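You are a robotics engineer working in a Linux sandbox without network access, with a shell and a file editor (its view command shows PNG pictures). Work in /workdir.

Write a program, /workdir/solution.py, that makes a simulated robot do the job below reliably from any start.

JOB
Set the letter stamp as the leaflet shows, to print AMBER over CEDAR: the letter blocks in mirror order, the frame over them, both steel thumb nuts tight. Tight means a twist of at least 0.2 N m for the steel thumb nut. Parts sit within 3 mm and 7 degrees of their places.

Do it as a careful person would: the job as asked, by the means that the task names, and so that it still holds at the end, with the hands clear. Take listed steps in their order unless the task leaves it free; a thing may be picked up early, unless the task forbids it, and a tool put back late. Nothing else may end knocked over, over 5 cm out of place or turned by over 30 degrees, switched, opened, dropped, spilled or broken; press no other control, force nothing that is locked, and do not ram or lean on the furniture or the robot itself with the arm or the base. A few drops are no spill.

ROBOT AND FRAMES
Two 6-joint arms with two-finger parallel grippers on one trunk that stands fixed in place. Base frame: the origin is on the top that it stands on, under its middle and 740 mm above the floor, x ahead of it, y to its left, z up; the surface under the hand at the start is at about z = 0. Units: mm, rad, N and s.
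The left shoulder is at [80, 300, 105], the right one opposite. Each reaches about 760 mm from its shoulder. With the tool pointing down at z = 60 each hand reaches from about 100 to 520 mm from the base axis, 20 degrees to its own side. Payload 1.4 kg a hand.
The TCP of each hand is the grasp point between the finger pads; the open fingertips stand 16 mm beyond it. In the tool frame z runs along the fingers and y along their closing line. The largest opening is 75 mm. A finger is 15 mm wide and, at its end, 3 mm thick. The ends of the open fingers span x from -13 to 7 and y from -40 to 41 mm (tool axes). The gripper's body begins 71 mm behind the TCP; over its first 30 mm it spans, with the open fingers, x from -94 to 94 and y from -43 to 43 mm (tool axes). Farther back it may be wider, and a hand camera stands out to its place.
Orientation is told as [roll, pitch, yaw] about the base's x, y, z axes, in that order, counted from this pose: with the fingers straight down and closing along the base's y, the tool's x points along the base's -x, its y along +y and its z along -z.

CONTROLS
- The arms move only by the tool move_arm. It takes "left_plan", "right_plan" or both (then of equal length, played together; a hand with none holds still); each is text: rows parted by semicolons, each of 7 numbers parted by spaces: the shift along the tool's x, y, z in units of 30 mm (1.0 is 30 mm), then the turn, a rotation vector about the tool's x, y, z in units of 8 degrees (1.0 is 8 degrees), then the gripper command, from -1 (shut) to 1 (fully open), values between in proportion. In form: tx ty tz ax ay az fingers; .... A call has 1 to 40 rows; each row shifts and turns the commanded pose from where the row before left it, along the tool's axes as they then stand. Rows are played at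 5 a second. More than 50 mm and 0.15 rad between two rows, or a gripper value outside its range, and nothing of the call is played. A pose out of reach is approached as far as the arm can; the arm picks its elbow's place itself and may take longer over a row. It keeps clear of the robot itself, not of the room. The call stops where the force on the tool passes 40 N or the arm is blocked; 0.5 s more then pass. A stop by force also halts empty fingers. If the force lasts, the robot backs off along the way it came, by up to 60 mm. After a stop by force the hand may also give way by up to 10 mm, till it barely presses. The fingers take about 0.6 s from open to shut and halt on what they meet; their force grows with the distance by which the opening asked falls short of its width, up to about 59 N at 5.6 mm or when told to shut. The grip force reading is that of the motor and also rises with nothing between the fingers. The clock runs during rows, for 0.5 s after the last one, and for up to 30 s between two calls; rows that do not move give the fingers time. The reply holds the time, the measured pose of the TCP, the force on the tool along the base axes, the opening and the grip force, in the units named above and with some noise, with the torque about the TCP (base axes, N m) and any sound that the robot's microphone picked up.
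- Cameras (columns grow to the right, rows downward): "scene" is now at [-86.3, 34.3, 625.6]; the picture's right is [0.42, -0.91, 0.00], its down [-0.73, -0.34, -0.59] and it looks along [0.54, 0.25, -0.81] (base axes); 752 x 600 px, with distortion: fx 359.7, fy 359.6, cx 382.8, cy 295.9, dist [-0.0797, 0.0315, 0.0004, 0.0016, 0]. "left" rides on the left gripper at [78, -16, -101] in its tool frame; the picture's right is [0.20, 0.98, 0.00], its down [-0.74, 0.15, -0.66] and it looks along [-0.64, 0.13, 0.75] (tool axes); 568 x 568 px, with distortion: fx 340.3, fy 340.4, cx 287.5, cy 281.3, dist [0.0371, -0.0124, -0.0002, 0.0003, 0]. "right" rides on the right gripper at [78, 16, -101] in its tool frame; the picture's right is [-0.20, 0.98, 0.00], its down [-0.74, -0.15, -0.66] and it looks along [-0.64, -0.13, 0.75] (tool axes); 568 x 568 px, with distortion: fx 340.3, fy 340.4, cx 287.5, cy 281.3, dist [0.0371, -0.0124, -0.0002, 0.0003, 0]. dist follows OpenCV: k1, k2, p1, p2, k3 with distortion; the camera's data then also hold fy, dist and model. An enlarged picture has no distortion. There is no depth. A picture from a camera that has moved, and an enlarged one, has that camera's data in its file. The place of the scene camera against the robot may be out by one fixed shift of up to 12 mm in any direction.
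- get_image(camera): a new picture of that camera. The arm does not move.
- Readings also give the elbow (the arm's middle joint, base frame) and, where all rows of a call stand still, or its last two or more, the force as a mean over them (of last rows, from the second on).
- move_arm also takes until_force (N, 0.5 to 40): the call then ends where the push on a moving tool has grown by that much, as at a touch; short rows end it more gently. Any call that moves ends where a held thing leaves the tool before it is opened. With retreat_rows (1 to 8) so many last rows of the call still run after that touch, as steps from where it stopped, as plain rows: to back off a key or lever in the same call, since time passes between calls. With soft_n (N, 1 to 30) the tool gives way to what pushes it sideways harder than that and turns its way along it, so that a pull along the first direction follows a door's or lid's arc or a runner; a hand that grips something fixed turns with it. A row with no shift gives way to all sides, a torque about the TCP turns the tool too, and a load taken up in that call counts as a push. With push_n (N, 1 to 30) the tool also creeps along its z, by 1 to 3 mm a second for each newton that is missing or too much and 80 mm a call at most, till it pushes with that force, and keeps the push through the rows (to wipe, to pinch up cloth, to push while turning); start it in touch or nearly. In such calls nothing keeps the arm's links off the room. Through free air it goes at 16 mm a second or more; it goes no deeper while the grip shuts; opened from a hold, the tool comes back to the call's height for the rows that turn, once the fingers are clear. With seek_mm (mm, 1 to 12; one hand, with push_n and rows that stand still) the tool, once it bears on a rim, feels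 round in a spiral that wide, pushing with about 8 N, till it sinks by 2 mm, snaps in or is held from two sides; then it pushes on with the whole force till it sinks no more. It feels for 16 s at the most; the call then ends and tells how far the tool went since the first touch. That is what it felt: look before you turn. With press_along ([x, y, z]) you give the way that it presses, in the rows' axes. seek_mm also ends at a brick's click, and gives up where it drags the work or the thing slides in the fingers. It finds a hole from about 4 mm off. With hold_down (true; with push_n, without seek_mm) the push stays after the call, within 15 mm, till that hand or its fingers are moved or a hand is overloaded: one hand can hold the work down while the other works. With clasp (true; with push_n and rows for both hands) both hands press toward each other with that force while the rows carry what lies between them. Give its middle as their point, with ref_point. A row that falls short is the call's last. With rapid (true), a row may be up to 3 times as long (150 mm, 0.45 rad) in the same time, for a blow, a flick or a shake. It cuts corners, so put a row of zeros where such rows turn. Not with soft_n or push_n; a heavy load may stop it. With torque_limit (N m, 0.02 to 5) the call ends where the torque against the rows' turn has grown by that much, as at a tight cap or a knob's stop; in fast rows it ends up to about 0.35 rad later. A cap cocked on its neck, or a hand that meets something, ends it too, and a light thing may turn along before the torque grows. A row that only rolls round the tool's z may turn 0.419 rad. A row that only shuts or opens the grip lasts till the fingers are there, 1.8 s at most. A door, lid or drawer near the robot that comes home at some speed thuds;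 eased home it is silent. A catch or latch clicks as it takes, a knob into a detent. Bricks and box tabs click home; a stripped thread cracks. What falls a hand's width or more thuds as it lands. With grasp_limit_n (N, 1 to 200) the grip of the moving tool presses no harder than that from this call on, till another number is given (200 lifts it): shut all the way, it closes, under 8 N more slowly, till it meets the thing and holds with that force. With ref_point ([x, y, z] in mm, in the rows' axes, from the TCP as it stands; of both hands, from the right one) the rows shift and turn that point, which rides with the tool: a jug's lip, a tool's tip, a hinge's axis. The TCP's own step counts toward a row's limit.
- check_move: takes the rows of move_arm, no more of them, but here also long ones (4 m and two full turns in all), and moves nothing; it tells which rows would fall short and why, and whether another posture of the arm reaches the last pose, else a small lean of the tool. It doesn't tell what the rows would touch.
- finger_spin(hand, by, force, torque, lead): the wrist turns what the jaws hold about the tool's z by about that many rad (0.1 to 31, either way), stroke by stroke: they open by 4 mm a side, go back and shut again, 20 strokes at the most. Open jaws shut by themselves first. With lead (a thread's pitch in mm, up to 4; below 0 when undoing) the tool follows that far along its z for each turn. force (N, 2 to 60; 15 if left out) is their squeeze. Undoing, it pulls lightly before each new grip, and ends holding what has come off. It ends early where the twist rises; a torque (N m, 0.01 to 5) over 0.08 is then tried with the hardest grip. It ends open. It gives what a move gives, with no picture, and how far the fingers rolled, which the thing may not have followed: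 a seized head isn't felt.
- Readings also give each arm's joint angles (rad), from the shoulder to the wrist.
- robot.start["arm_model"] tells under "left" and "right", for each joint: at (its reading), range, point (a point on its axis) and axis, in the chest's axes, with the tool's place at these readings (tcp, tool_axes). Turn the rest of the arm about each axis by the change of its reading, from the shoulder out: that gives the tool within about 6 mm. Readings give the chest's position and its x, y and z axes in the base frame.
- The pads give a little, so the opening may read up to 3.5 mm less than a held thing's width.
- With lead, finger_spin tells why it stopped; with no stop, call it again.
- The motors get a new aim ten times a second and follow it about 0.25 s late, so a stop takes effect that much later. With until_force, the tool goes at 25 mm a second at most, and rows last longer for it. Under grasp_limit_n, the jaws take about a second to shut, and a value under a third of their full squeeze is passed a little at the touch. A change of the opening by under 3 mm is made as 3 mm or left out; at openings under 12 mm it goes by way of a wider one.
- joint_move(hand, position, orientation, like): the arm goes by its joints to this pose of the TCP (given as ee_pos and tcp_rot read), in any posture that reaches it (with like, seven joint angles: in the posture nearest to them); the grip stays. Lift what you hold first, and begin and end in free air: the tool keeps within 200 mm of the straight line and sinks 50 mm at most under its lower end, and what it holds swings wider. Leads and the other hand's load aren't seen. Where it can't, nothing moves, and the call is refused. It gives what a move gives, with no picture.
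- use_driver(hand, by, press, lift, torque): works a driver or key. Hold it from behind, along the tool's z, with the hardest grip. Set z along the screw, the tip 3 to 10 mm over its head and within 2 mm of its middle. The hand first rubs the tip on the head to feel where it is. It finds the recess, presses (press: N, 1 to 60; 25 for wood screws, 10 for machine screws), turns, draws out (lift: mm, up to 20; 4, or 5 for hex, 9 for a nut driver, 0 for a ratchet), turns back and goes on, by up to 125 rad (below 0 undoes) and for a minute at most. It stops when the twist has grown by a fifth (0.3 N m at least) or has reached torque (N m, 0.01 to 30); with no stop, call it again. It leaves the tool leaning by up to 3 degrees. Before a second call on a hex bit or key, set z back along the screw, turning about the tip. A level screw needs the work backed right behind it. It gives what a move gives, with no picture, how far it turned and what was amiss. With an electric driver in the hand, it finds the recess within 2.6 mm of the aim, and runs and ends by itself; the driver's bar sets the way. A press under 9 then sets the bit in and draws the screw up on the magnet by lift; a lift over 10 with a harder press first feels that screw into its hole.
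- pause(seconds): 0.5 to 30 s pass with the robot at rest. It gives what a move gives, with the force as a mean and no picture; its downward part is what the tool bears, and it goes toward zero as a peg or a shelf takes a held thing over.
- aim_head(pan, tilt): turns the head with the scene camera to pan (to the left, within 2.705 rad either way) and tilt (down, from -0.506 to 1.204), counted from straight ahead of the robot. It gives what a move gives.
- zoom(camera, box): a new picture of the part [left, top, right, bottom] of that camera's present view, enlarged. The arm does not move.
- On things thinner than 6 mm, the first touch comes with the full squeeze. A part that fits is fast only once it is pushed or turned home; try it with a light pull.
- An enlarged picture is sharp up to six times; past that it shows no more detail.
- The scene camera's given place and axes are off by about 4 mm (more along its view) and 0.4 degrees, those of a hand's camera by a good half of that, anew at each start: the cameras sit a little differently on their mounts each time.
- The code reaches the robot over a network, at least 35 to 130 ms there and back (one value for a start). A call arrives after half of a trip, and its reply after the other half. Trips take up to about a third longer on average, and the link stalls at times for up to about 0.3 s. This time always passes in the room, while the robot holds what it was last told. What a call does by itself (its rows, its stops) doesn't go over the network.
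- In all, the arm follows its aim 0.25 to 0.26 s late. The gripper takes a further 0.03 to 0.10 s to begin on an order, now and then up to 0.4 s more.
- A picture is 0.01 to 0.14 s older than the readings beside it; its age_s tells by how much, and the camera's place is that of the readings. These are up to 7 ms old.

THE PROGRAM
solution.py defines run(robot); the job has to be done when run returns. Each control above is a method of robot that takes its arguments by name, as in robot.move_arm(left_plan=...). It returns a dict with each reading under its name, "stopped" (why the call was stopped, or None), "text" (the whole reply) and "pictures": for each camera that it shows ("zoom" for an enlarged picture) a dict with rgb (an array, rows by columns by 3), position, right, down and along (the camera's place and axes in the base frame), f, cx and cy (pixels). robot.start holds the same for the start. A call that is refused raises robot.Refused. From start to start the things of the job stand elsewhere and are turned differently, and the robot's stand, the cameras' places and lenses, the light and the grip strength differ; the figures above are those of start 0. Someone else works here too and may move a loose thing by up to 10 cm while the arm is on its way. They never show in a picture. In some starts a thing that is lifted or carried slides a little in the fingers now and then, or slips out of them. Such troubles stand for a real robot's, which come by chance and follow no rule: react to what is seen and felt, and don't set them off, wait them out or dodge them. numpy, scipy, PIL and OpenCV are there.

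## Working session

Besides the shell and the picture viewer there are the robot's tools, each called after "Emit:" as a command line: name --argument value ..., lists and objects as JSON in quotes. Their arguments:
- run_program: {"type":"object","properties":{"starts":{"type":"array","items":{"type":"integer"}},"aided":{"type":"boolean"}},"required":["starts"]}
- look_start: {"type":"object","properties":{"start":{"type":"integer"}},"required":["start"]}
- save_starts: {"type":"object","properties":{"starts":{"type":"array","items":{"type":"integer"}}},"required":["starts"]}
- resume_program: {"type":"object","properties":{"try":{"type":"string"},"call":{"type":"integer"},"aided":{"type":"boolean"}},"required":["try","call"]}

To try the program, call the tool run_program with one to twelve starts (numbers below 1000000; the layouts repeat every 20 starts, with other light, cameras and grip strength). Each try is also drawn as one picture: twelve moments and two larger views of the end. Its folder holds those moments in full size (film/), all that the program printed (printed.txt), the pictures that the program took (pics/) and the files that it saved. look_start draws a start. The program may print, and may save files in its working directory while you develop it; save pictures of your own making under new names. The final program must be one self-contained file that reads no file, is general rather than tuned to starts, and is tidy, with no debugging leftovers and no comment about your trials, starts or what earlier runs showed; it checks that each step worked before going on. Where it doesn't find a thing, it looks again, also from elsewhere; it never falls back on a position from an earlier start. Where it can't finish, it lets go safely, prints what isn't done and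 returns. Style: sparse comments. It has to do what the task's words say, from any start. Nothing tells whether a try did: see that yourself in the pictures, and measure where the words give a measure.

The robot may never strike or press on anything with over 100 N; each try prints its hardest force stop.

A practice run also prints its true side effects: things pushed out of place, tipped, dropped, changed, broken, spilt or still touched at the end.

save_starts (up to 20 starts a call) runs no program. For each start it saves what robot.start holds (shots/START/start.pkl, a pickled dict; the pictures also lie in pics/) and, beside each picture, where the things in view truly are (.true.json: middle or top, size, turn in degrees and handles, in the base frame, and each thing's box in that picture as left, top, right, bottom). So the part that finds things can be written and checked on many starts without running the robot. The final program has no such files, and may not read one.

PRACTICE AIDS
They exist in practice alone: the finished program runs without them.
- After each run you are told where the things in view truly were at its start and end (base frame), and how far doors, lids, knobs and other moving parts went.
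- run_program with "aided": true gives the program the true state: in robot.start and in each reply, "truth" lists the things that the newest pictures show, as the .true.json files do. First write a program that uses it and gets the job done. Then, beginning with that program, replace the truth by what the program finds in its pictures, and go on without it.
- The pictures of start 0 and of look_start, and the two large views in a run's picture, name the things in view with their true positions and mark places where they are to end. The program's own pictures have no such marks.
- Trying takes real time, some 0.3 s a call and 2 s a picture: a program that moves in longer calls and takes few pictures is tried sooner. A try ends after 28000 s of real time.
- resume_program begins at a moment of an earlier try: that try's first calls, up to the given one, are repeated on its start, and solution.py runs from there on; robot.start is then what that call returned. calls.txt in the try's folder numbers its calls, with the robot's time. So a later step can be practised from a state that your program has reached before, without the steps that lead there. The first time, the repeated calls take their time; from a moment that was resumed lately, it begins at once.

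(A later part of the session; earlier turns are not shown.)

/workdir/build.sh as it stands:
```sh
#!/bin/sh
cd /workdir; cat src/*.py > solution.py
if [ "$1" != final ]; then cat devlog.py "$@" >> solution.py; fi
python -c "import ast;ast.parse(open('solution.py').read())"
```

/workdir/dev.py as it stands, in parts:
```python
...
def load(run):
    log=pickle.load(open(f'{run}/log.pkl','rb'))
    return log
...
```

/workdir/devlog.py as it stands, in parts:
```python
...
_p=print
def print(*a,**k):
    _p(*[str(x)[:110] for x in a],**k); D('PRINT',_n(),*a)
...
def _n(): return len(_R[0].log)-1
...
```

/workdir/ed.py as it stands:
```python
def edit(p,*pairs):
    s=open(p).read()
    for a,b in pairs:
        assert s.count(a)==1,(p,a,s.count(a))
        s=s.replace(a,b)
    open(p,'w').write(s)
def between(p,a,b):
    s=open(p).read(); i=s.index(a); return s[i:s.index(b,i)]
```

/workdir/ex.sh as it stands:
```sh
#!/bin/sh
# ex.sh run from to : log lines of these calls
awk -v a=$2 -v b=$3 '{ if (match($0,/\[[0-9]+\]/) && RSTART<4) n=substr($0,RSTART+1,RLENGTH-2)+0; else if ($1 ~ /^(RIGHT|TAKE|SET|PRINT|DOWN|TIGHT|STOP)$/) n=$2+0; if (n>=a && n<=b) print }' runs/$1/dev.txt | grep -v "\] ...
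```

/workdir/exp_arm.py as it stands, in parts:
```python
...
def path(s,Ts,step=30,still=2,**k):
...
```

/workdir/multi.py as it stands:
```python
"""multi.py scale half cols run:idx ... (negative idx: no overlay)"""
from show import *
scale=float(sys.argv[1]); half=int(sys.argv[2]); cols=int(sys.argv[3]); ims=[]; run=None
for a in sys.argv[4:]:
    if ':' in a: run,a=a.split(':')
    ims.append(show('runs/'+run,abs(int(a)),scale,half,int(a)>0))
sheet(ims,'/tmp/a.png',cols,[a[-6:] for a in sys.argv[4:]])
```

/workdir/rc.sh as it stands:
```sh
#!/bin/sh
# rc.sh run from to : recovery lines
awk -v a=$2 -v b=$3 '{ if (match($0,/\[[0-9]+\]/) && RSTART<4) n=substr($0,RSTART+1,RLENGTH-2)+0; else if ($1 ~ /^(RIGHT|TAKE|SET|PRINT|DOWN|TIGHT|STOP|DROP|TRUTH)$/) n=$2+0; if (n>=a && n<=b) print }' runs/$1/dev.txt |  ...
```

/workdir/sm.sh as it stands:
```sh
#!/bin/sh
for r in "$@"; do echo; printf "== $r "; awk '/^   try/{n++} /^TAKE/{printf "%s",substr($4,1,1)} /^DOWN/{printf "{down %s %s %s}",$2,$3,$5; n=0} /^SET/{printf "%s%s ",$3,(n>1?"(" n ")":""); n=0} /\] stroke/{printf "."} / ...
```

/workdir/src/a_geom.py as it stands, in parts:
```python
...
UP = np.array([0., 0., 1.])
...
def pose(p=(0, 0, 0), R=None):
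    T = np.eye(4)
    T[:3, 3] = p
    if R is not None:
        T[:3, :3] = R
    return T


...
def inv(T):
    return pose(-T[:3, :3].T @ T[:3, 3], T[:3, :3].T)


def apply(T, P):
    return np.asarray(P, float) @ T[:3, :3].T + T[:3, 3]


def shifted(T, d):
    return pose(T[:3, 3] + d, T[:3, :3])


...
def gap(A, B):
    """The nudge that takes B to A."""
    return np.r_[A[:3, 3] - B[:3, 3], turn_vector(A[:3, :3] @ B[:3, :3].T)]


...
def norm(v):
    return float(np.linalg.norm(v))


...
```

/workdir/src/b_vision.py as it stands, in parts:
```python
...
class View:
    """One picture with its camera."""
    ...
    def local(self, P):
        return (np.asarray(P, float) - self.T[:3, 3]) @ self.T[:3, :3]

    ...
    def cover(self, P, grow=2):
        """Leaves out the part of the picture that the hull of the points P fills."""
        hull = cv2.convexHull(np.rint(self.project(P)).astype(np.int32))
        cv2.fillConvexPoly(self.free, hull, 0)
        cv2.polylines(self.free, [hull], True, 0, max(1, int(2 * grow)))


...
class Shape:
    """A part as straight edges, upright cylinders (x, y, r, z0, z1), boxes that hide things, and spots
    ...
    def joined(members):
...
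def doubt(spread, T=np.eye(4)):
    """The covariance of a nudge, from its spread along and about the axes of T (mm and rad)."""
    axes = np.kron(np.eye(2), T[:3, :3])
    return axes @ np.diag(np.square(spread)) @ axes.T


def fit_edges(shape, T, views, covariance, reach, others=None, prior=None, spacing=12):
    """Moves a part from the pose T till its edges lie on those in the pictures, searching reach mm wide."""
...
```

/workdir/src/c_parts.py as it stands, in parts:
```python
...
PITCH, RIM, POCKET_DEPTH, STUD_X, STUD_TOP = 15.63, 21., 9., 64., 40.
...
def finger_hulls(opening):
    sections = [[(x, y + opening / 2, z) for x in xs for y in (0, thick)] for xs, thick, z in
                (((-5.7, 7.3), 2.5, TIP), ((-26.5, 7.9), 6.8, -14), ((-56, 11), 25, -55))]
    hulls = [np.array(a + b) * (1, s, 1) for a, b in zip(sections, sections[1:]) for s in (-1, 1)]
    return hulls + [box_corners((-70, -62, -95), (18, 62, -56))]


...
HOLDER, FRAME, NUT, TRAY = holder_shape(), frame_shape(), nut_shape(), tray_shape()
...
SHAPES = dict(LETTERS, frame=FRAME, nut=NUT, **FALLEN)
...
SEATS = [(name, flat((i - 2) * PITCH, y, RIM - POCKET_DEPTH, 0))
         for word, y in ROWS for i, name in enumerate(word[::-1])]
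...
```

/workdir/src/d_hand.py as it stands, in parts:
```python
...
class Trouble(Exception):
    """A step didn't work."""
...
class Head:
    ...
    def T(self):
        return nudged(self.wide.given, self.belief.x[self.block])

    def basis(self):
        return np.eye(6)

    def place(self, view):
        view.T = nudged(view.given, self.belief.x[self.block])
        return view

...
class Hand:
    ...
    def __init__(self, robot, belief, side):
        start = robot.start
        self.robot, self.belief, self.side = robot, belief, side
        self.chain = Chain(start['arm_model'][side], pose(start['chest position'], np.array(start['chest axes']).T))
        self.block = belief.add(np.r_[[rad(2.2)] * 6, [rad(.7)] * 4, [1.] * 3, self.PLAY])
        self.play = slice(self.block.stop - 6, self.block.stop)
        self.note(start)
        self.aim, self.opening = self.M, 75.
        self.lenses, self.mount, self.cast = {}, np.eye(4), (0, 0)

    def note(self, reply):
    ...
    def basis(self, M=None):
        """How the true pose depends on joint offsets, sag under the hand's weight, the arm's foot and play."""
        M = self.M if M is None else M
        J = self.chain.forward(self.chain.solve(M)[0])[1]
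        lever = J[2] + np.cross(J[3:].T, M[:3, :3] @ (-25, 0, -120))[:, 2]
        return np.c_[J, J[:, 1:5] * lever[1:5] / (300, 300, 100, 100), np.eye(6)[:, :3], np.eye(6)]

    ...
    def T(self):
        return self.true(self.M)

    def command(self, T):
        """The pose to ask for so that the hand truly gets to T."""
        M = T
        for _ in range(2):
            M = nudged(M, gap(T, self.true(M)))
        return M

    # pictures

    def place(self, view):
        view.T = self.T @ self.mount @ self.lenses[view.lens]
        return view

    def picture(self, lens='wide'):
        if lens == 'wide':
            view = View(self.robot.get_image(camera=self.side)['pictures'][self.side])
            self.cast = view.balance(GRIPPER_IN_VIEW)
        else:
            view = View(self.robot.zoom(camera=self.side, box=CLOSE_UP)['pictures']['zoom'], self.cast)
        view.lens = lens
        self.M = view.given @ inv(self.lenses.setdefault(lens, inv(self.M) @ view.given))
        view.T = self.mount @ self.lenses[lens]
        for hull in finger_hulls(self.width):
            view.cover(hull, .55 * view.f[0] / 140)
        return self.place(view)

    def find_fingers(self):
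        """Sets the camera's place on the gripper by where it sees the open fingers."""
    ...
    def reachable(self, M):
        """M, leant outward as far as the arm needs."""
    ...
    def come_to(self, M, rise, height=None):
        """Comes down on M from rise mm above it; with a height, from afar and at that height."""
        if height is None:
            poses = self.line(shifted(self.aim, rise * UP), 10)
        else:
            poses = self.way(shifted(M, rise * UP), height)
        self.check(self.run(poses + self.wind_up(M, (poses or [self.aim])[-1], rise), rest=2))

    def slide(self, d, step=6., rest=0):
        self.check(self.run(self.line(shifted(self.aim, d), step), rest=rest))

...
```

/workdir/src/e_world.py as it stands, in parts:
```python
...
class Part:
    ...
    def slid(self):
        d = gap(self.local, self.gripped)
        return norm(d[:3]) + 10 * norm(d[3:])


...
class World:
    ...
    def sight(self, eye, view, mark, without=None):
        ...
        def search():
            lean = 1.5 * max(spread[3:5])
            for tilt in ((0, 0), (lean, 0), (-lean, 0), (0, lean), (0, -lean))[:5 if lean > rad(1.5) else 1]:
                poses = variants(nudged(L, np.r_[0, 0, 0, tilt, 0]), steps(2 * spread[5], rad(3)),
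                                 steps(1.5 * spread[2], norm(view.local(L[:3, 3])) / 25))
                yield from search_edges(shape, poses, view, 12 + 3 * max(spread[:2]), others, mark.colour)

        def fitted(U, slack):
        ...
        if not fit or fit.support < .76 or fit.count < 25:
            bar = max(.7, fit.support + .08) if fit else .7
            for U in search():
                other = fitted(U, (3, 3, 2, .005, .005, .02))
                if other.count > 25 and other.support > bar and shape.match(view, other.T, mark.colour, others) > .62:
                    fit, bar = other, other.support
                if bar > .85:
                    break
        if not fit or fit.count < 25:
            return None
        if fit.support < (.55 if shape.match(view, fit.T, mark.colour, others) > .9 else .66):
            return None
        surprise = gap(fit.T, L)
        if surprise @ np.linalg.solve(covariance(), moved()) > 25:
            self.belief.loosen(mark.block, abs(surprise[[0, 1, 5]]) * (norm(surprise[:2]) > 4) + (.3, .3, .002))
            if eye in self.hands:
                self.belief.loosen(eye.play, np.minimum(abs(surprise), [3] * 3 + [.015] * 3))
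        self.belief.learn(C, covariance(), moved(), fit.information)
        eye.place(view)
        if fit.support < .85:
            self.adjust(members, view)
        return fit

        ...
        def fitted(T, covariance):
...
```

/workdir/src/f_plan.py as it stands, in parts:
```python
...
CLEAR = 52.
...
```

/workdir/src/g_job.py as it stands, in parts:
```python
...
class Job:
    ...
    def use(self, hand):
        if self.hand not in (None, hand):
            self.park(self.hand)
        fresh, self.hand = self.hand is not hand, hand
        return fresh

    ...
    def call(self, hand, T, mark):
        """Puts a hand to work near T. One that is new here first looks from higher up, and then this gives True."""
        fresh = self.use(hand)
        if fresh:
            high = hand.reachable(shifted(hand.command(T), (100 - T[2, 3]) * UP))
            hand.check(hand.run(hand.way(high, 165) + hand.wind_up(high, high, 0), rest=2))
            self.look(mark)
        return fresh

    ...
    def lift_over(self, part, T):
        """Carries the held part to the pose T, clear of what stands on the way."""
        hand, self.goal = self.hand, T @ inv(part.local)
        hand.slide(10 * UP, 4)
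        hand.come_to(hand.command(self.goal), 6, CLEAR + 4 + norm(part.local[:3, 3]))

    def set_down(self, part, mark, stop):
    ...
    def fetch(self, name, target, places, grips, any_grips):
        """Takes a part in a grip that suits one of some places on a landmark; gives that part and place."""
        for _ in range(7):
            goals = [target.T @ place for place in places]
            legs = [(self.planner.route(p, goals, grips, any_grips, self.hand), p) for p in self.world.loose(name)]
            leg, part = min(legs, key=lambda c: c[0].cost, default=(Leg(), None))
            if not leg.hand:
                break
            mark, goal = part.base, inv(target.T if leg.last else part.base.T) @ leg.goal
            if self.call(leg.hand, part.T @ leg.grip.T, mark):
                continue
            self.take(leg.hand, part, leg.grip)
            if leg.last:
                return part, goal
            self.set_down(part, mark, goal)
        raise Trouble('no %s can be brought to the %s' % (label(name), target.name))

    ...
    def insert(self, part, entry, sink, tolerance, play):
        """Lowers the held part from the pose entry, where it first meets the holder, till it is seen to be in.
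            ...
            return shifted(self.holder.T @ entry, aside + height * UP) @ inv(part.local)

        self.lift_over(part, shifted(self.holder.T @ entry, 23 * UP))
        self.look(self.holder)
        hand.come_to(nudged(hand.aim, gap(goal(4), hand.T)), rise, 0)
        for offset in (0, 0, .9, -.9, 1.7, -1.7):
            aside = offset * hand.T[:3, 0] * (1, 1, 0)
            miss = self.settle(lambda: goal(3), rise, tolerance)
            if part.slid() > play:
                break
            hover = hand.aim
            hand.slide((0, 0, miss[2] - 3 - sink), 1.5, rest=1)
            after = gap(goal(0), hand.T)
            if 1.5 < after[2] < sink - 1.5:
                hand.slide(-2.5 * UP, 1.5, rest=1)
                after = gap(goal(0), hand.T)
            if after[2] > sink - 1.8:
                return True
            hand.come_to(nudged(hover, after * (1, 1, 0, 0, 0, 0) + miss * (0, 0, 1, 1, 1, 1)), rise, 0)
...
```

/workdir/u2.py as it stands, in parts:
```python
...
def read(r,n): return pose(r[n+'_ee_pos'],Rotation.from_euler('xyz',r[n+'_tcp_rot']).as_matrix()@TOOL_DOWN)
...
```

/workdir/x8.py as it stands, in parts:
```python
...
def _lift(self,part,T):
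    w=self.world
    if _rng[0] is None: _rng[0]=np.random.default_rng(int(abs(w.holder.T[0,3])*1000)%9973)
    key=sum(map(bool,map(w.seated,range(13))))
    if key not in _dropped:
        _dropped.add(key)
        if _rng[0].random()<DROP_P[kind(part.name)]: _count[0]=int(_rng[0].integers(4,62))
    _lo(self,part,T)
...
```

View /tmp/a.png

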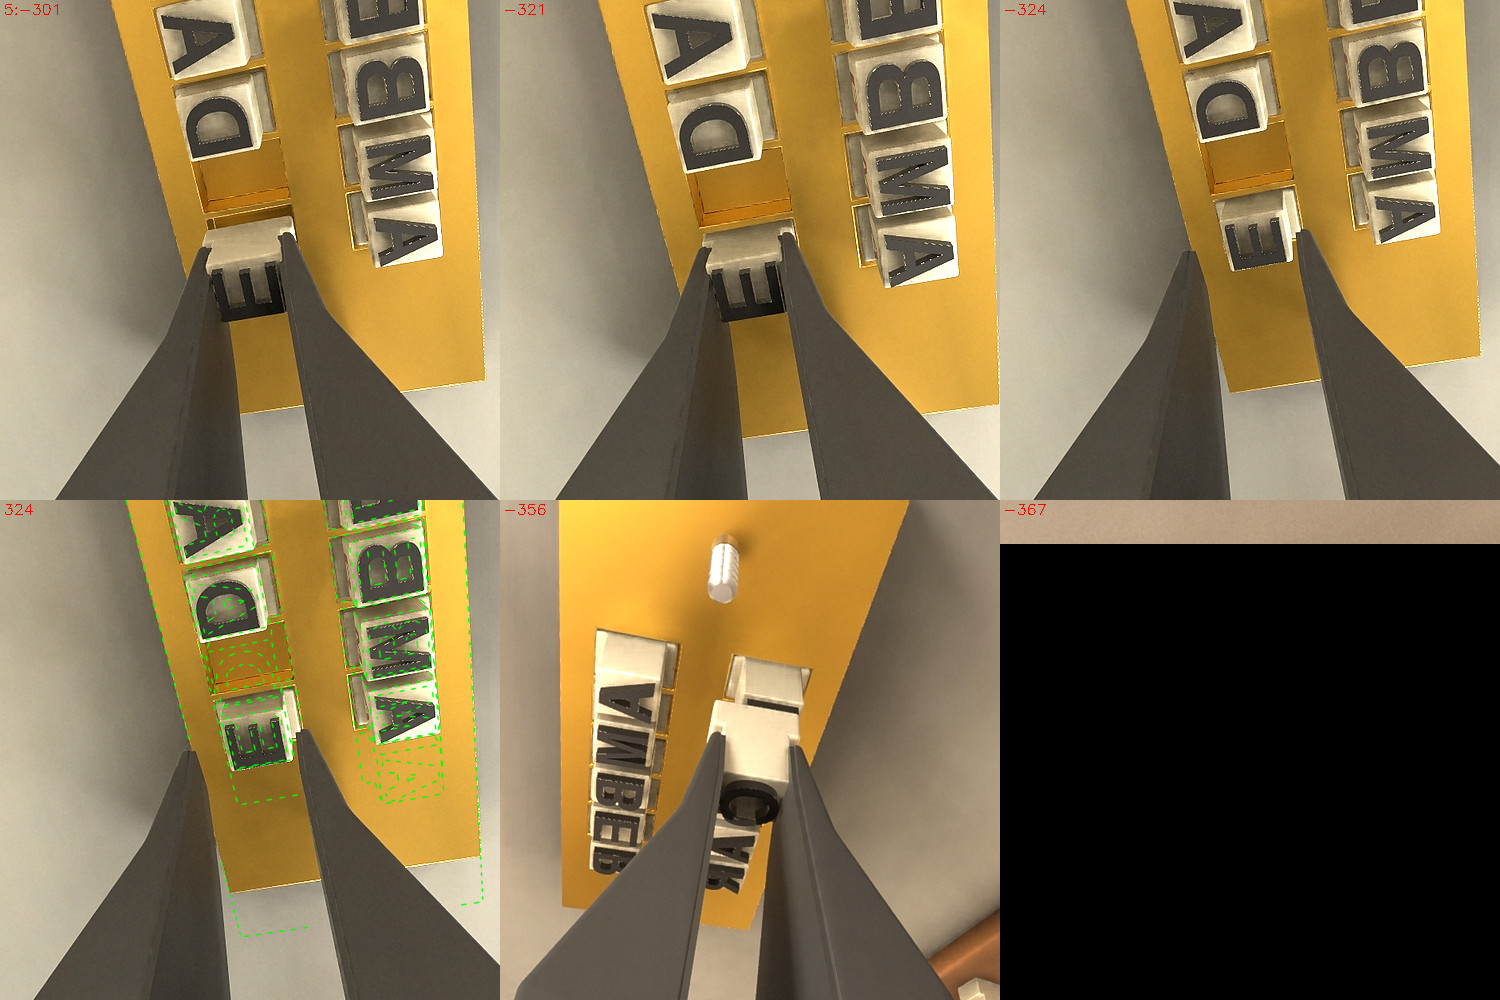

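```bash
cd /workdir && cat bench.py replay.py && cat show.py | head -40
```

```text
"""offline worlds from logged fits"""
exec(open('show.py').read().split("if __name__")[0])
import time
from replay import Fake
_src=open('devlog.py').read(); exec(_src[_src.index('ARM_MODEL='):_src.index('class Logged')])
def world_at(run,i):
    f=Fake('runs/'+run); f.start=dict({'arm_model':ARM_MODEL},**f.start)
    w=World(f); v,parts,T=getview('runs/'+run,i); d=dict(parts)
    w.tray.put(d['tray'],.1); w.holder.put(d['holder'],.1); w.leaflet=w.tray.T@pose((0,100,0))
    for n,U in parts:
        if n in SHAPES and n not in FALLEN: w.parts.append(Part(n,U,w.nearest(U[:3,3])))
    return w,v
def distinct_(found,d=9):
    best=[]
    for r in sorted(found,key=lambda r:-r[0]):
        if all(norm(r[1][:3,3]-b[1][:3,3])>d for b in best): best.append(r)
    return best
"""replay.py RUN [extra.py]: runs the present sources on the logged replies of a run"""
import sys,glob,os
import dev
class Fake:
    class Refused(Exception): pass
    def __init__(s,run):
        s.run=run; s.log=dev.load(run); s.i=0; s.start=dict(s.log[0][2])
    def __getattr__(s,n):
        def f(**k):
            s.i+=1
            if s.i>=len(s.log) or s.log[s.i][0]!=n: raise SystemExit('replay ends at %d: %s'%(s.i,n))
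            r=dict(s.log[s.i][2])
            if r.get('pictures'): r['pictures']={list(r['pictures'])[0]:dev.pic(s.run,s.i)}
            return r
        return f
if __name__=='__main__':
    run=os.path.abspath('runs/'+sys.argv[1])
    src=''.join(open(f).read() for f in sorted(glob.glob('src/*.py'))+['devlog.py']+sys.argv[2:])
    os.makedirs('/tmp/rp',exist_ok=True); os.chdir('/tmp/rp'); open('sol.py','w').write(src)
    g={'__name__':'sol'}; exec(compile(src,'sol.py','exec'),g); g['run'](Fake(run))
"""show.py run out scale half  idx... : overlays round the fingertips"""
import sys
exec(''.join(open(f).read() for f in sorted(__import__('glob').glob('src/*.py'))))
from dev import *
def shape_of(n):
    n=n.lstrip('*'); return dict(SHAPES,holder=HOLDER,tray=TRAY)[n]
def getview(run,i):
    F=[f for f in pickle.load(open(run+'/fits.pkl','rb')) if f[0]==i]
    v=View(pic(run,i),(.045,.08))
    if not F: return v,[],None
    f=F[-1]; v.T=f[1]
    if f[3] is not None:
        for h in finger_hulls(f[3]): v.cover(apply(f[5],h),.55*v.f[0]/140)
    return v,f[4],f[5]
def show(run,i,scale,half,over=True,gain=1.3):
    v,parts,T=getview(run,i); v.rgb=pic(run,i)['rgb'].astype(np.float32)*gain
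    items=[(shape_of(n),U,Shape.joined([(shape_of(m),W) for m,W in parts if W is not U and m!=n[1:] and not m.startswith("*")])) for n,U in parts if "*"+n not in dict(parts)]
    im=draw(v,items if over else [],scale)
    if half and T is not None:
        u,w=v.project(apply(T,(0,0,20))); u,w=int(u*scale),int(w*scale); h=int(half*scale)
        im=im[max(0,w-h):w+h,max(0,u-h):u+h]
    return im
if __name__=='__main__':
    run=sys.argv[1]; scale=float(sys.argv[2]); half=int(sys.argv[3]); I=sys.argv[4:]
    sheet([show('runs/'+run,abs(int(i)),scale,half,int(i)>0) for i in I],'/tmp/a.png',3 if len(I)!=4 else 2,I)
```

```bash
cd /workdir && cat > /tmp/z31.py <<'EOF'
exec(open('bench.py').read())
import re
for run in sys.argv[1:]:
    L=[(int(m[1]),float(m[2]),int(m[3])) for m in re.finditer(r'\[(\d+)\] sight (?:left|right) holder \(.*\), ([\d.]+), (\d+)\)',open('runs/'+run+'/dev.txt').read())]
    sup=np.array([s for _,s,_ in L]); out=[]
    F={f[0]:f for f in pickle.load(open('runs/'+run+'/fits.pkl','rb'))}
    low=[l for l in L if l[1]<.87][::2]
    for i,s,n in low:
        f=F[i]; v=View(pic('runs/'+run,i),(.045,.08)); v.T=f[1]
        for h in finger_hulls(f[3]): v.cover(apply(f[5],h),.55*v.f[0]/140)
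        H=dict(f[4])['holder']; mem=[];oth=[]
        for nme,U in f[4]:
            if nme in SHAPES:
                l=inv(H)@U
                (mem if any(n2==nme and norm(gap(l,S)[:3])<2 for n2,S in SEATS) else oth).append((SHAPES[nme],l if any(n2==nme and norm(gap(l,S)[:3])<2 for n2,S in SEATS) else U))
        shape=Shape.joined([(HOLDER,np.eye(4))]+mem); others=Shape.joined(oth)
        r=[fit_edges(shape,H@pose((k*PITCH,0,0)),[v],doubt((3,3,2,.015,.015,.02)),4.5,others) for k in (0,-1,1)]
        out.append((i,r[0].support,max(r[1].support,r[2].support)))
    d=np.array([b-a for _,a,b in out])
    print(run,len(L),'pct',np.percentile(sup,[2,10,50]).round(2),'low',len(low),'alias-true: med %.2f'%(np.median(d) if len(d) else 0),[(i,round(a,2),round(b,2)) for i,a,b in out if b>a-.03],flush=True)
EOF
(./py /tmp/z31.py 034_start39 034_start40 034_start41 034_start42 038_start22 > /tmp/oa.txt 2>&1 &) ; ./py /tmp/z31.py 038_start35 027_start35 027_start36 027_start38; sleep 20; cat /tmp/oa.txt
```

```text
038_start35 174 pct [0.64 0.7  0.9 ] low 23 alias-true: med 0.10 [(298, 0.8, 0.92), (301, 0.78, 0.88), (305, 0.78, 0.87), (309, 0.79, 0.87), (313, 0.78, 0.88), (317, 0.8, 0.87), (321, 0.76, 0.85), (711, 0.75, 0.97), (714, 0.65, 0.95), (718, 0.68, 0.94), (722, 0.67, 0.94), (726, 0.67, 0.96), (730, 0.7, 0.95), (734, 0.65, 0.94), (738, 0.69, 0.94), (742, 0.66, 0.93), (746, 0.61, 0.93)]
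027_start35 124 pct [0.86 0.88 0.92] low 2 alias-true: med -0.28 []
027_start36 114 pct [0.82 0.86 0.9 ] low 9 alias-true: med -0.20 [(235, 0.82, 0.82), (239, 0.83, 0.86)]
027_start38 141 pct [0.76 0.81 0.88] low 26 alias-true: med -0.21 [(424, 0.82, 0.84)]
034_start39 183 pct [0.8  0.86 0.89] low 15 alias-true: med -0.19 []
034_start40 148 pct [0.85 0.87 0.92] low 7 alias-true: med -0.20 []
034_start41 132 pct [0.83 0.86 0.92] low 9 alias-true: med -0.13 [(294, 0.86, 0.86)]
034_start42 168 pct [0.85 0.87 0.92] low 6 alias-true: med -0.21 []
038_start22 145 pct [0.84 0.86 0.92] low 10 alias-true: med -0.20 []
```

```bash
cd /workdir && python - <<'EOF'
import re,glob,numpy as np
z=[]
for f in glob.glob('runs/0[23][4-9]_*/dev.txt'):
    L=open(f).read().split('\n')
    for a,b in zip(L,L[1:]):
        if 'settled' in a and b.startswith('   try'):
            z.append((float(re.search(r'settled \[(.*)\]',a)[1].split()[2]),f[5:16],a[:8]))
z.sort(); print(len(z),z[:4],z[-4:])
EOF
cat > /tmp/e2.py <<'EOF'
import sys; sys.path.insert(0,'/workdir')
from ed import *
edit('src/e_world.py',
('''        if not fit or fit.count < 25:
            return None
''','''        if not fit or fit.count < 25:
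            return None
        if mark is self.holder and fit.support < .9:
            # The row of pockets also fits fairly well one pocket off.
            other = max((fitted(fit.T @ pose((x, 0, 0)), (15, 15, 8, .015, .015, .02)) for x in (-PITCH, PITCH)),
                        key=lambda other: other.support)
            fit = other if other.support > fit.support + .05 and other.count > .7 * fit.count else fit
'''))
EOF
python /tmp/e2.py; cat > /tmp/stop300.py <<'EOF'
EOF
(timeout 570 ./py replay.py 038_start35 > /tmp/oa.txt 2>&1; tail -3 /tmp/oa.txt; grep "\[29[0-9]\]\|\[30[0-9]\]" /tmp/rp/dev.txt | cut -c1-140; tail -2 /tmp/rp/dev.txt | cut -c1-140)
```

```text
34 [(-2.59, '038_start35', '  [301] '), (-2.19, '038_start22', '  [266] '), (-2.19, '038_start35', '  [714] '), (-2.15, '038_start22', '  [307] ')] [(0.47, '038_start22', '  [136] '), (1.16, '038_start22', '  [115] '), (1.48, '038_start35', '  [182] '), (1.82, '038_start35', '  [313] ')]
Looking again: the right hand does not get to its place
calls 315 pics 143
replay ends at 315: move_arm
  [290] sight right tray (array([ 0.5 ,  0.31,  0.78,  0.09, -0.02, -0.08]), 0.88, 154) 0.2
  [290] find E [-0.35  0.12 -0.    0.    0.    0.84] 0.7
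  [290] settled [ 0.08  0.17  1.2   0.25 -0.08  0.86]
  [292] grip 14.0 True
  [293] sight right tray (array([ 1.47,  0.61,  0.48,  0.33,  0.3 , -0.05]), 0.86, 150) 0.2
  [294] in_hand E standing [-0.82 -0.64  0.16 -0.01  0.06  0.09] 0.89 64
  [298] sight right holder (array([  7.42, -14.73,  15.15,  -1.46,  -0.03,  -0.59]), 0.91, 284) 0.6
  [299] sight right holder (array([-0.01, -0.17, -0.3 ,  0.19,  0.02,  0.08]), 0.89, 410) 0.7
  [299] in_hand E  [0.11 0.05 0.03 0.04 0.25 0.01] 0.88 65
  [301] sight right holder (array([ 0.29, -0.04,  0.81, -0.04,  0.12,  0.  ]), 0.89, 404) 0.7
  [301] in_hand E  [0.15 0.08 0.01 0.06 0.31 0.02] 0.88 65
  [303] sight right holder (array([-0.08,  0.05,  0.76, -0.08,  0.09, -0.03]), 0.88, 420) 0.7
  [303] in_hand E  [0.14 0.11 0.   0.08 0.31 0.02] 0.88 50
  [305] sight right holder (array([-0.12, -0.06, -0.1 , -0.05,  0.03, -0.01]), 0.88, 418) 0.6
  [305] in_hand E  [ 0.14  0.12 -0.02  0.08  0.31  0.02] 0.88 50
  [307] sight right holder (array([-0.29, -0.03,  1.57, -0.05,  0.14,  0.06]), 0.88, 408) 0.7
  [307] in_hand E  [ 0.18  0.15 -0.03  0.07  0.32  0.02] 0.87 66
  [309] sight right holder (array([ 0.12, -0.05,  0.7 , -0.08,  0.09, -0.09]), 0.87, 422) 0.8
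  [309] in_hand E  [ 0.2   0.13 -0.07  0.05  0.32  0.01] 0.87 51
  [313] in_hand E  [ 0.26  0.18 -0.11  0.02  0.38  0.  ] 0.86 66
PRINT 314 Looking again: the right hand does not get to its place
```

```bash
cd /workdir && python - <<'EOF'
import re,glob,numpy as np
out=[]
for f in sorted(glob.glob('runs/02[5-7]_*/dev.txt')+glob.glob('runs/03[478]_*/dev.txt')):
    L=open(f).read().split('\n'); seen=set()
    for a,b in zip(L,L[1:]):
        m=re.search(r'\[(\d+)\] sight (left|right) (\w+) \(array\(\[(.*)\]\), ([\d.]+)',b)
        if m:
            d=np.array(m[4].split(','),float)
            ctx='carry' if 'standing' in a else 'take' if a.startswith('TAKE') else None
            if ctx and (abs(d[2])>5 or np.hypot(*d[:2])>10): out.append((ctx,f[5:16],m[1],m[2],m[3],d[:3].round().tolist(),m[5]))
for o in out: print(*o)
EOF
```

```text
take 025_start28 13 left tray [-5.0, -16.0, 2.0] 0.92
take 025_start29 273 right tray [-3.0, -15.0, -3.0] 0.89
take 025_start30 13 right tray [6.0, -9.0, -3.0] 0.91
take 025_start30 104 left tray [-8.0, -9.0, 5.0] 0.9
take 025_start31 43 left tray [2.0, -20.0, 9.0] 0.82
take 026_start33 66 right tray [1.0, -0.0, -5.0] 0.87
carry 026_start33 156 left holder [4.0, 11.0, 5.0] 0.91
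carry 034_start39 29 left holder [-1.0, -2.0, 5.0] 0.99
carry 037_start33 233 right holder [-8.0, 12.0, -3.0] 0.93
take 037_start33 276 right tray [-2.0, 3.0, -6.0] 0.89
carry 038_start35 298 right holder [3.0, 1.0, 14.0] 0.79
carry 038_start35 477 right holder [3.0, -10.0, 4.0] 0.87
carry 038_start35 680 right holder [-2.0, 1.0, 6.0] 0.78
carry 038_start35 766 right holder [2.0, -14.0, 5.0] 0.88
```

```bash
cd /workdir && cat > /tmp/sg.py <<'EOF'
_lo=Job.lift_over
def _lift(self,part,T):
    h=self.hand; C=h.basis(T@inv(part.local))[:3]; _p(_n(),h.side,np.sqrt(np.diag(C@h.belief.P[h.block,h.block]@C.T)),flush=True); _lo(self,part,T)
Job.lift_over=_lift
EOF
timeout 570 ./py replay.py 038_start35 /tmp/sg.py 2>&1 | tail -14
```

```text
37 left [3.12 2.34 0.47]
70 left [2.54 1.89 0.75]
109 left [2.53 1.59 0.29]
145 left [2.34 1.42 0.24]
175 left [2.31 1.5  0.27]
212 left [2.52 1.44 0.33]
232 left [2.48 1.5  0.23]
271 left [2.32 1.4  0.33]
294 right [1.93 3.37 1.4 ]
Looking again: the right hand does not get to its place
calls 315 pics 143
replay ends at 315: move_arm
```

```bash
cd /workdir && python - <<'EOF'
import pickle,numpy as np
log=pickle.load(open('/workdir/runs/038_start35/log.pkl','rb'))
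for i in (287,289,291,292,295,296,297,300,302,304):
    n,k,r=log[i]; print(i,n,len(k.get('right_plan','').split(';')),r.get('right_ee_pos'),r.get('right_tcp_rot'),r.get('right_wrist_force'),r.get('right_joint angles'))
EOF
./py multi.py 0.9 0 3 038_start35:293 298 -299
```

```text
287 move_arm 15 [380.5, -82.9, 52.1] [0.042, 0.239, -1.553] [-0.2, -0.3, 0.7] [0.405, 0.286, 0.0, 1.855, 0.869, 1.365, 1.976]
289 move_arm 11 [383.8, -80.9, 50.3] [0.032, 0.246, -1.56] [0.6, 1.3, 0.7] [0.401, 0.307, 0.0, 1.838, 0.871, 1.356, 1.979]
291 move_arm 4 [383.6, -80.7, 32.9] [0.031, 0.246, -1.558] [0.4, -0.1, 1.5] [0.403, 0.33, 0.0, 1.881, 0.805, 1.356, 1.977]
292 move_arm 8 [383.3, -80.2, 32.3] [0.031, 0.253, -1.553] [-1.5, 0.5, -0.2] [0.401, 0.33, 0.0, 1.883, 0.801, 1.349, 1.974]
295 move_arm 3 [383.5, -79.9, 40.6] [0.03, 0.253, -1.553] [0.8, -0.2, -2.4] [0.401, 0.321, 0.0, 1.861, 0.834, 1.349, 1.974]
296 move_arm 40 [155.6, 28.8, 74.6] [-0.049, 0.227, 1.831] [-1.0, -4.0, -1.3] [1.407, 0.614, 0.0, 1.281, 1.433, 1.709, -0.415]
297 move_arm 7 [157.6, 27.5, 67.4] [-0.017, 0.224, 1.848] [0.1, 0.2, 0.7] [1.391, 0.62, 0.0, 1.3, 1.415, 1.684, -0.449]
300 move_arm 14 [159.0, 28.8, 64.7] [-0.007, 0.238, 1.847] [-0.5, -0.2, 0.8] [1.388, 0.646, 0.0, 1.274, 1.431, 1.681, -0.449]
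302 move_arm 9 [159.3, 28.6, 55.9] [-0.007, 0.236, 1.847] [-0.9, 6.5, 9.9] [1.386, 0.649, 0.0, 1.304, 1.398, 1.681, -0.45]
304 move_arm 3 [159.2, 29.0, 55.0] [-0.009, 0.232, 1.847] [-0.9, 7.0, 16.1] [1.386, 0.646, 0.0, 1.311, 1.389, 1.681, -0.449]
```

View /tmp/a.png

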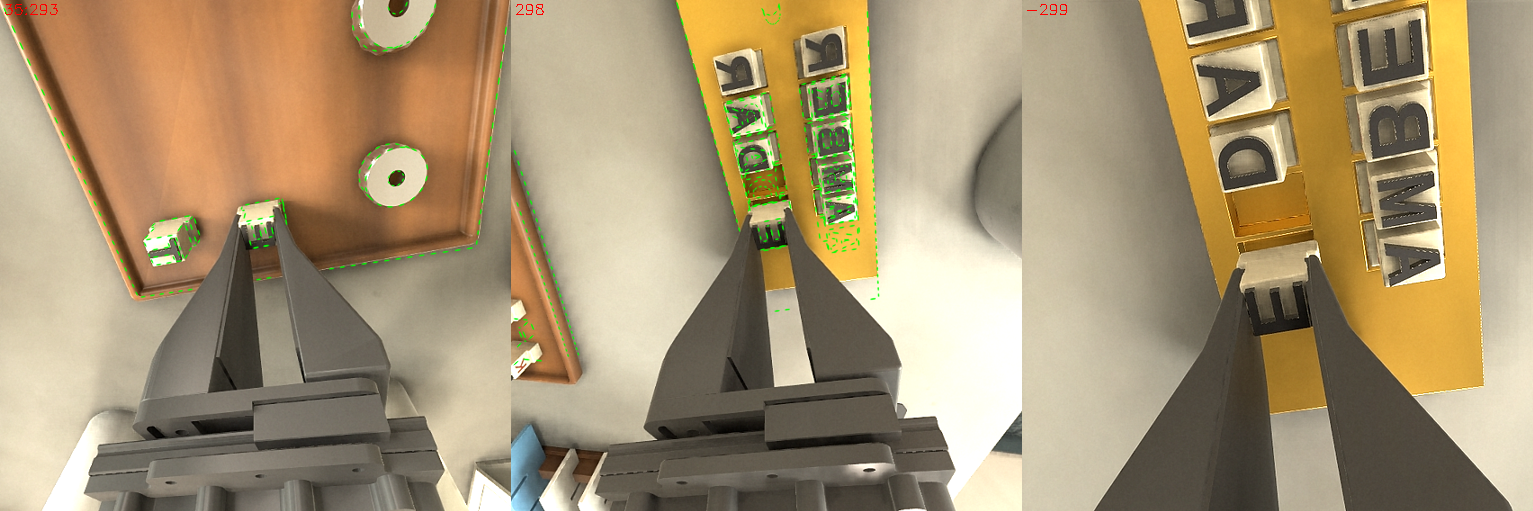

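```bash
cd /workdir && cat > /tmp/e3.py <<'EOF'
import sys; sys.path.insert(0,'/workdir')
from ed import *
edit('src/d_hand.py',
("        self.lenses, self.mount, self.cast = {}, np.eye(4), (0, 0)\n","        self.lenses, self.mount, self.cast, self.visited = {}, np.eye(4), (0, 0), []\n"),
('''    # pictures

''','''    def knows(self, T):
        """Whether it has looked from about that pose before, so that its errors there are known."""
        return any(norm(gap(U, T) / (150, 150, 999, 1.1, 1.1, 1.1)) < 1 for U in self.visited)

    # pictures

'''),
('''            view.cover(hull, .55 * view.f[0] / 140)
        return self.place(view)
''','''            view.cover(hull, .55 * view.f[0] / 140)
        self.visited.append(self.T)
        return self.place(view)
'''))
edit('src/g_job.py',
("        fresh = self.use(hand)\n        if fresh:\n","        fresh = self.use(hand) or not hand.knows(T)\n        if fresh:\n"),
('''        hand.slide(10 * UP, 4)
        hand.come_to(hand.command(self.goal), 6, CLEAR + 4 + norm(part.local[:3, 3]))
''','''        extra = 0 if hand.knows(self.goal) else 12
        hand.slide(10 * UP, 4)
        hand.come_to(hand.reachable(hand.command(shifted(self.goal, extra * UP))), 6,
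                     CLEAR + 4 + extra + norm(part.local[:3, 3]))
'''),
("        for _ in range(7):\n            goals","        for _ in range(9):\n            goals"),
('''            if part.slid() > play:
                break
''','''            if miss[2] < -8:
                raise Trouble('something is in the way of the %s' % part.label)
            if part.slid() > play:
                break
'''))
EOF
python /tmp/e3.py && cat x8.py | sed 's/integers(4,62)/integers(*WHEN)/' > x9.py && echo "WHEN=(5,22)" >> x9.py && ./build.sh x9.py && grep -n "^SET" runs/034_start41/dev.txt | sed -n 10p;  grep -n "^SET" runs/034_start42/dev.txt | sed -n 10p
```

```text
269:SET 267 C
372:SET 378 R
```

Emit:
resume_program --try "034_start39" --call 229 --aided true

```text
start 39: the program ran to its end; ended at 2304 s after 805 calls; force stops 0; side effects: none; picture: runs/039_start39/film.png
truly, at the start (base frame, mm): brass letter holder middle [92.0, 133.0, 21.0], turned 31.0 degrees; letter a middle [327.0, 158.0, 19.0], turned -92.0 degrees; letter a middle [325.0, 116.0, 19.0], turned -92.0 degrees; letter b middle [324.0, 74.0, 19.0], turned -92.0 degrees; letter c middle [322.0, 32.0, 19.0], turned -92.0 degrees; letter d middle [320.0, -10.0, 19.0], turned -92.0 degrees; letter e middle [319.0, -52.0, 19.0], turned -92.0 degrees; letter e middle [317.0, -94.0, 19.0], turned -92.0 degrees; letter m middle [280.0, 76.0, 19.0], turned -92.0 degrees; letter r middle [276.0, -8.0, 19.0], turned -92.0 degrees; letter r middle [275.0, -50.0, 19.0], turned -92.0 degrees; locking frame middle [382.0, 90.0, 21.0], turned -92.0 degrees; steel thumb nut middle [378.0, -28.0, 14.0], turned 88.0 degrees; steel thumb nut middle [376.0, -86.0, 14.0], turned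 88.0 degrees; end cup middle [373.0, -260.0, 11.0], turned -90.0 degrees; mould pipe middle [383.0, -175.0, 50.0], turned -90.0 degrees
truly, at the end (base frame, mm): brass letter holder middle [90.0, 133.0, 21.0], turned 29.0 degrees; letter a middle [110.0, 163.0, 25.0], turned 29.0 degrees; letter a middle [85.0, 111.0, 25.0], turned 28.0 degrees; letter b middle [82.0, 148.0, 25.0], turned 29.0 degrees; letter c middle [126.0, 133.0, 25.0], turned 29.0 degrees; letter d middle [98.0, 118.0, 25.0], turned 29.0 degrees; letter e middle [69.0, 140.0, 25.0], turned 28.0 degrees; letter e middle [112.0, 125.0, 25.0], turned 28.0 degrees; letter m middle [96.0, 155.0, 25.0], turned 28.0 degrees; letter r middle [55.0, 133.0, 25.0], turned 29.0 degrees; letter r middle [71.0, 103.0, 25.0], turned 28.0 degrees; locking frame middle [90.0, 133.0, 24.0], turned -151.0 degrees; steel thumb nut middle [147.0, 163.0, 35.0], turned 35.0 degrees; steel thumb nut middle [34.0, 102.0, 35.0], turned -24.0 degrees; cross divider middle [246.0, 440.0, 29.0], turned -90.0 degrees; cross divider middle [280.0, 440.0, 29.0], turned -90.0 degrees
Looking again: the letter A is not where it was
Looking again: the left hand stopped: forced drop
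Looking again: the frame is not where it was
Looking again: the left hand stopped: forced drop
Looking again: the right hand stopped: forced drop
Done: the stamp is set and both nuts are tight.
calls 806 pics 244
```

```bash
cd /workdir; ./sm.sh 039_start39 | cut -c1-200; ./rc.sh 039_start39 0 1000 "TAKE\|survey" ; ./ex.sh 039_start39 0 40 140 | grep -v "sight head\|seat 1"
```

```text
== 039_start39 l
   PRINT 67 Looking again: the letter A is not where it was
l
   PRINT 90 Looking again: the left hand stopped: forced drop
l
   PRINT 110 Looking again: the frame is not where it was
lframe frame l
   PRINT 159 Looking again: the left hand stopped: forced drop
rnut ..................................................
     STOP 468 stopped in row 5 (right hand): the torque grew by the amount asked; the commanded pose is now the m
.T r
   PRINT 499 Looking again: the right hand stopped: forced drop
lnut .............................................
     STOP 775 stopped in row 6 (left hand): the torque grew by the amount asked; the commanded pose is now the me
.T 
   PRINT 805 Done: the stamp is set and both nuts are tight.

 survey A(100,156,12,-149) E(73,140,12,-149) frame(387,90,18,88) P(282,34,6,-93) L(285,118,6,-93) K(287,160,6,-92) T(277,-91,
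TAKE 65 A left lean 0
PRINT 67 the letter A is not where it was
 survey R(46,134,12,31) E(59,142,12,31) B(73,150,12,31) M(86,158,12,31) A(100,166,12,31) R(63,105,12,31) A(77,113,12,31) D(90
TAKE 80 frame left lean 0
DROP 90 frame [135.85 90.66 65]
PRINT 90 the left hand stopped: forced drop
 survey R(45,134,12,31) E(58,142,12,31) B(71,150,12,31) M(85,158,12,31) A(98,166,12,31) R(62,105,12,31) A(75,113,12,31) D(89,
TRUTH 103 []
TAKE 106 frame left lean 12
PRINT 110 the frame is not where it was
 survey R(46,133,12,31) E(59,141,12,31) B(73,149,12,31) M(86,157,12,31) A(100,165,12,31) R(63,104,12,31) A(77,112,12,31) D(90
TRUTH 123 []
TAKE 125 frame left lean 0
SET 142 frame
SET 148 frame
TAKE 148 nut left lean 14
DROP 159 nut [346.01 -29.61 64]
PRINT 159 the left hand stopped: forced drop
 survey R(44,135,12,31) E(58,143,12,31) B(71,151,12,31) M(84,159,12,31) A(98,167,12,31) R(62,105,12,31) A(75,113,12,31) D(88,
TRUTH 171 []
TAKE 173 nut right lean 7
SET 193 nut
 STOP 468 stopped in row 5 (right hand): the torque grew by the amount asked; the commanded pose is now the measured one cloc
TAKE 487 nut right lean 14
DROP 499 nut [353.12 -18.32 46]
PRINT 499 the right hand stopped: forced drop
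 survey R(40,135,12,29) E(54,142,12,29) B(67,150,12,29) M(82,158,12,29) A(95,165,12,29) R(57,104,12,29) A(70,112,12,29) D(84,
TRUTH 511 []
TAKE 513 nut left lean 14
SET 530 nut
 STOP 775 stopped in row 6 (left hand): the torque grew by the amount asked; the commanded pose is now the measured one clock
 survey R(40,134,12,28) E(52,140,12,28) B(66,148,12,28) M(81,156,12,28) A(95,164,12,28) R(56,104,12,28) A(70,112,12,28) D(84,
TRUTH 805 []
PRINT 805 Done: the stamp is set and both nuts are tight.
fingers left True [4.35 -1.04 -0.91 0.19 0.01 -0.1 ]
fingers right True [2.13 -0.33 0.11 -0.23 0. 0.14]
 [9] orient False -149.45480239776046
 [10] gather AEfPLK {'letter': 8, 'nut': 2}
 [11] gather AEfPLKTnn {'letter': 8}
 [12] gather AEfPLKTnnRRAACDEB {'letter': 1}
 [13] gather AEfPLKTnnRRAACDEB {'letter': 1}
 [14] gather AEfPLKTnnRRAACDEB {'letter': 1}
 [15] gather AEfPLKTnnRRAACDEB {'letter': 1}
 [16] gather AEfPLKTnnRRAACDEB {'letter': 1}
 [17] gather AEfPLKTnnRRAACDEB {'letter': 1}
 [18] gather AEfPLKTnnRRAACDEB {'letter': 1}
 [19] gather AEfPLKTnnRRAACDEB {'letter': 1}
 [20] gather AEfPLKTnnRRAACDEB {'letter': 1}
 [21] gather AEfPLKTnnRRAACDEB {'letter': 1}
 [22] gather AEfPLKTnnRRAACDEB {'letter': 1}
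 [23] gather AEfPLKTnnRRAACDEB {'letter': 1}
 [24] gather AEfPLKTnnRRAACDEB {'letter': 1}
 [25] gather AEfPLKTnnRRAACDEB {'letter': 1}
 [26] gather AEfPLKTnnRRAACDEB {'letter': 1}
 [27] gather AEfPLKTnnRRAACDEB {'letter': 1}
 [28] gather AEfPLKTnnRRAACDEB {'letter': 1}
 [29] gather AEfPLKTnnRRAACDEB {'letter': 1}
 [30] gather AEfPLKTnnRRAACDEB {'letter': 1}
 [31] gather AEfPLKTnnRRAACDEB {'letter': 1}
 [32] gather AEfPLKTnnRRAACDEB {'letter': 1}
 [33] gather AEfPLKTnnRRAACDEB {'letter': 1}
 [34] gather AEfPLKTnnRRAACDEB {'letter': 1}
 [35] gather AEfPLKTnnRRAACDEB {'letter': 1}
 [36] gather AEfPLKTnnRRAACDEB {'letter': 1}
 survey A(100.7,156.0,12.0,-149) E(73.7,140.1,12.0,-149) frame(387.1,90.2,18.2,88) P(282.3,34.1,6.2,-93) L(285.8,118.2,6.2,-93) K(287.5,160.
 [38] sight right holder [-17.18, 17.6 , 11.42, 4.05, -0.47, -1.04]), 0.87, 197) 0.9
 [38] orient True 30.450034191413437
 [38] gather AEfPLKTnnRRAACDEBL {'letter': 1}
```

```bash
cd /workdir && ./build.sh && cp -r src src_v7
```

```text
(no output)
```

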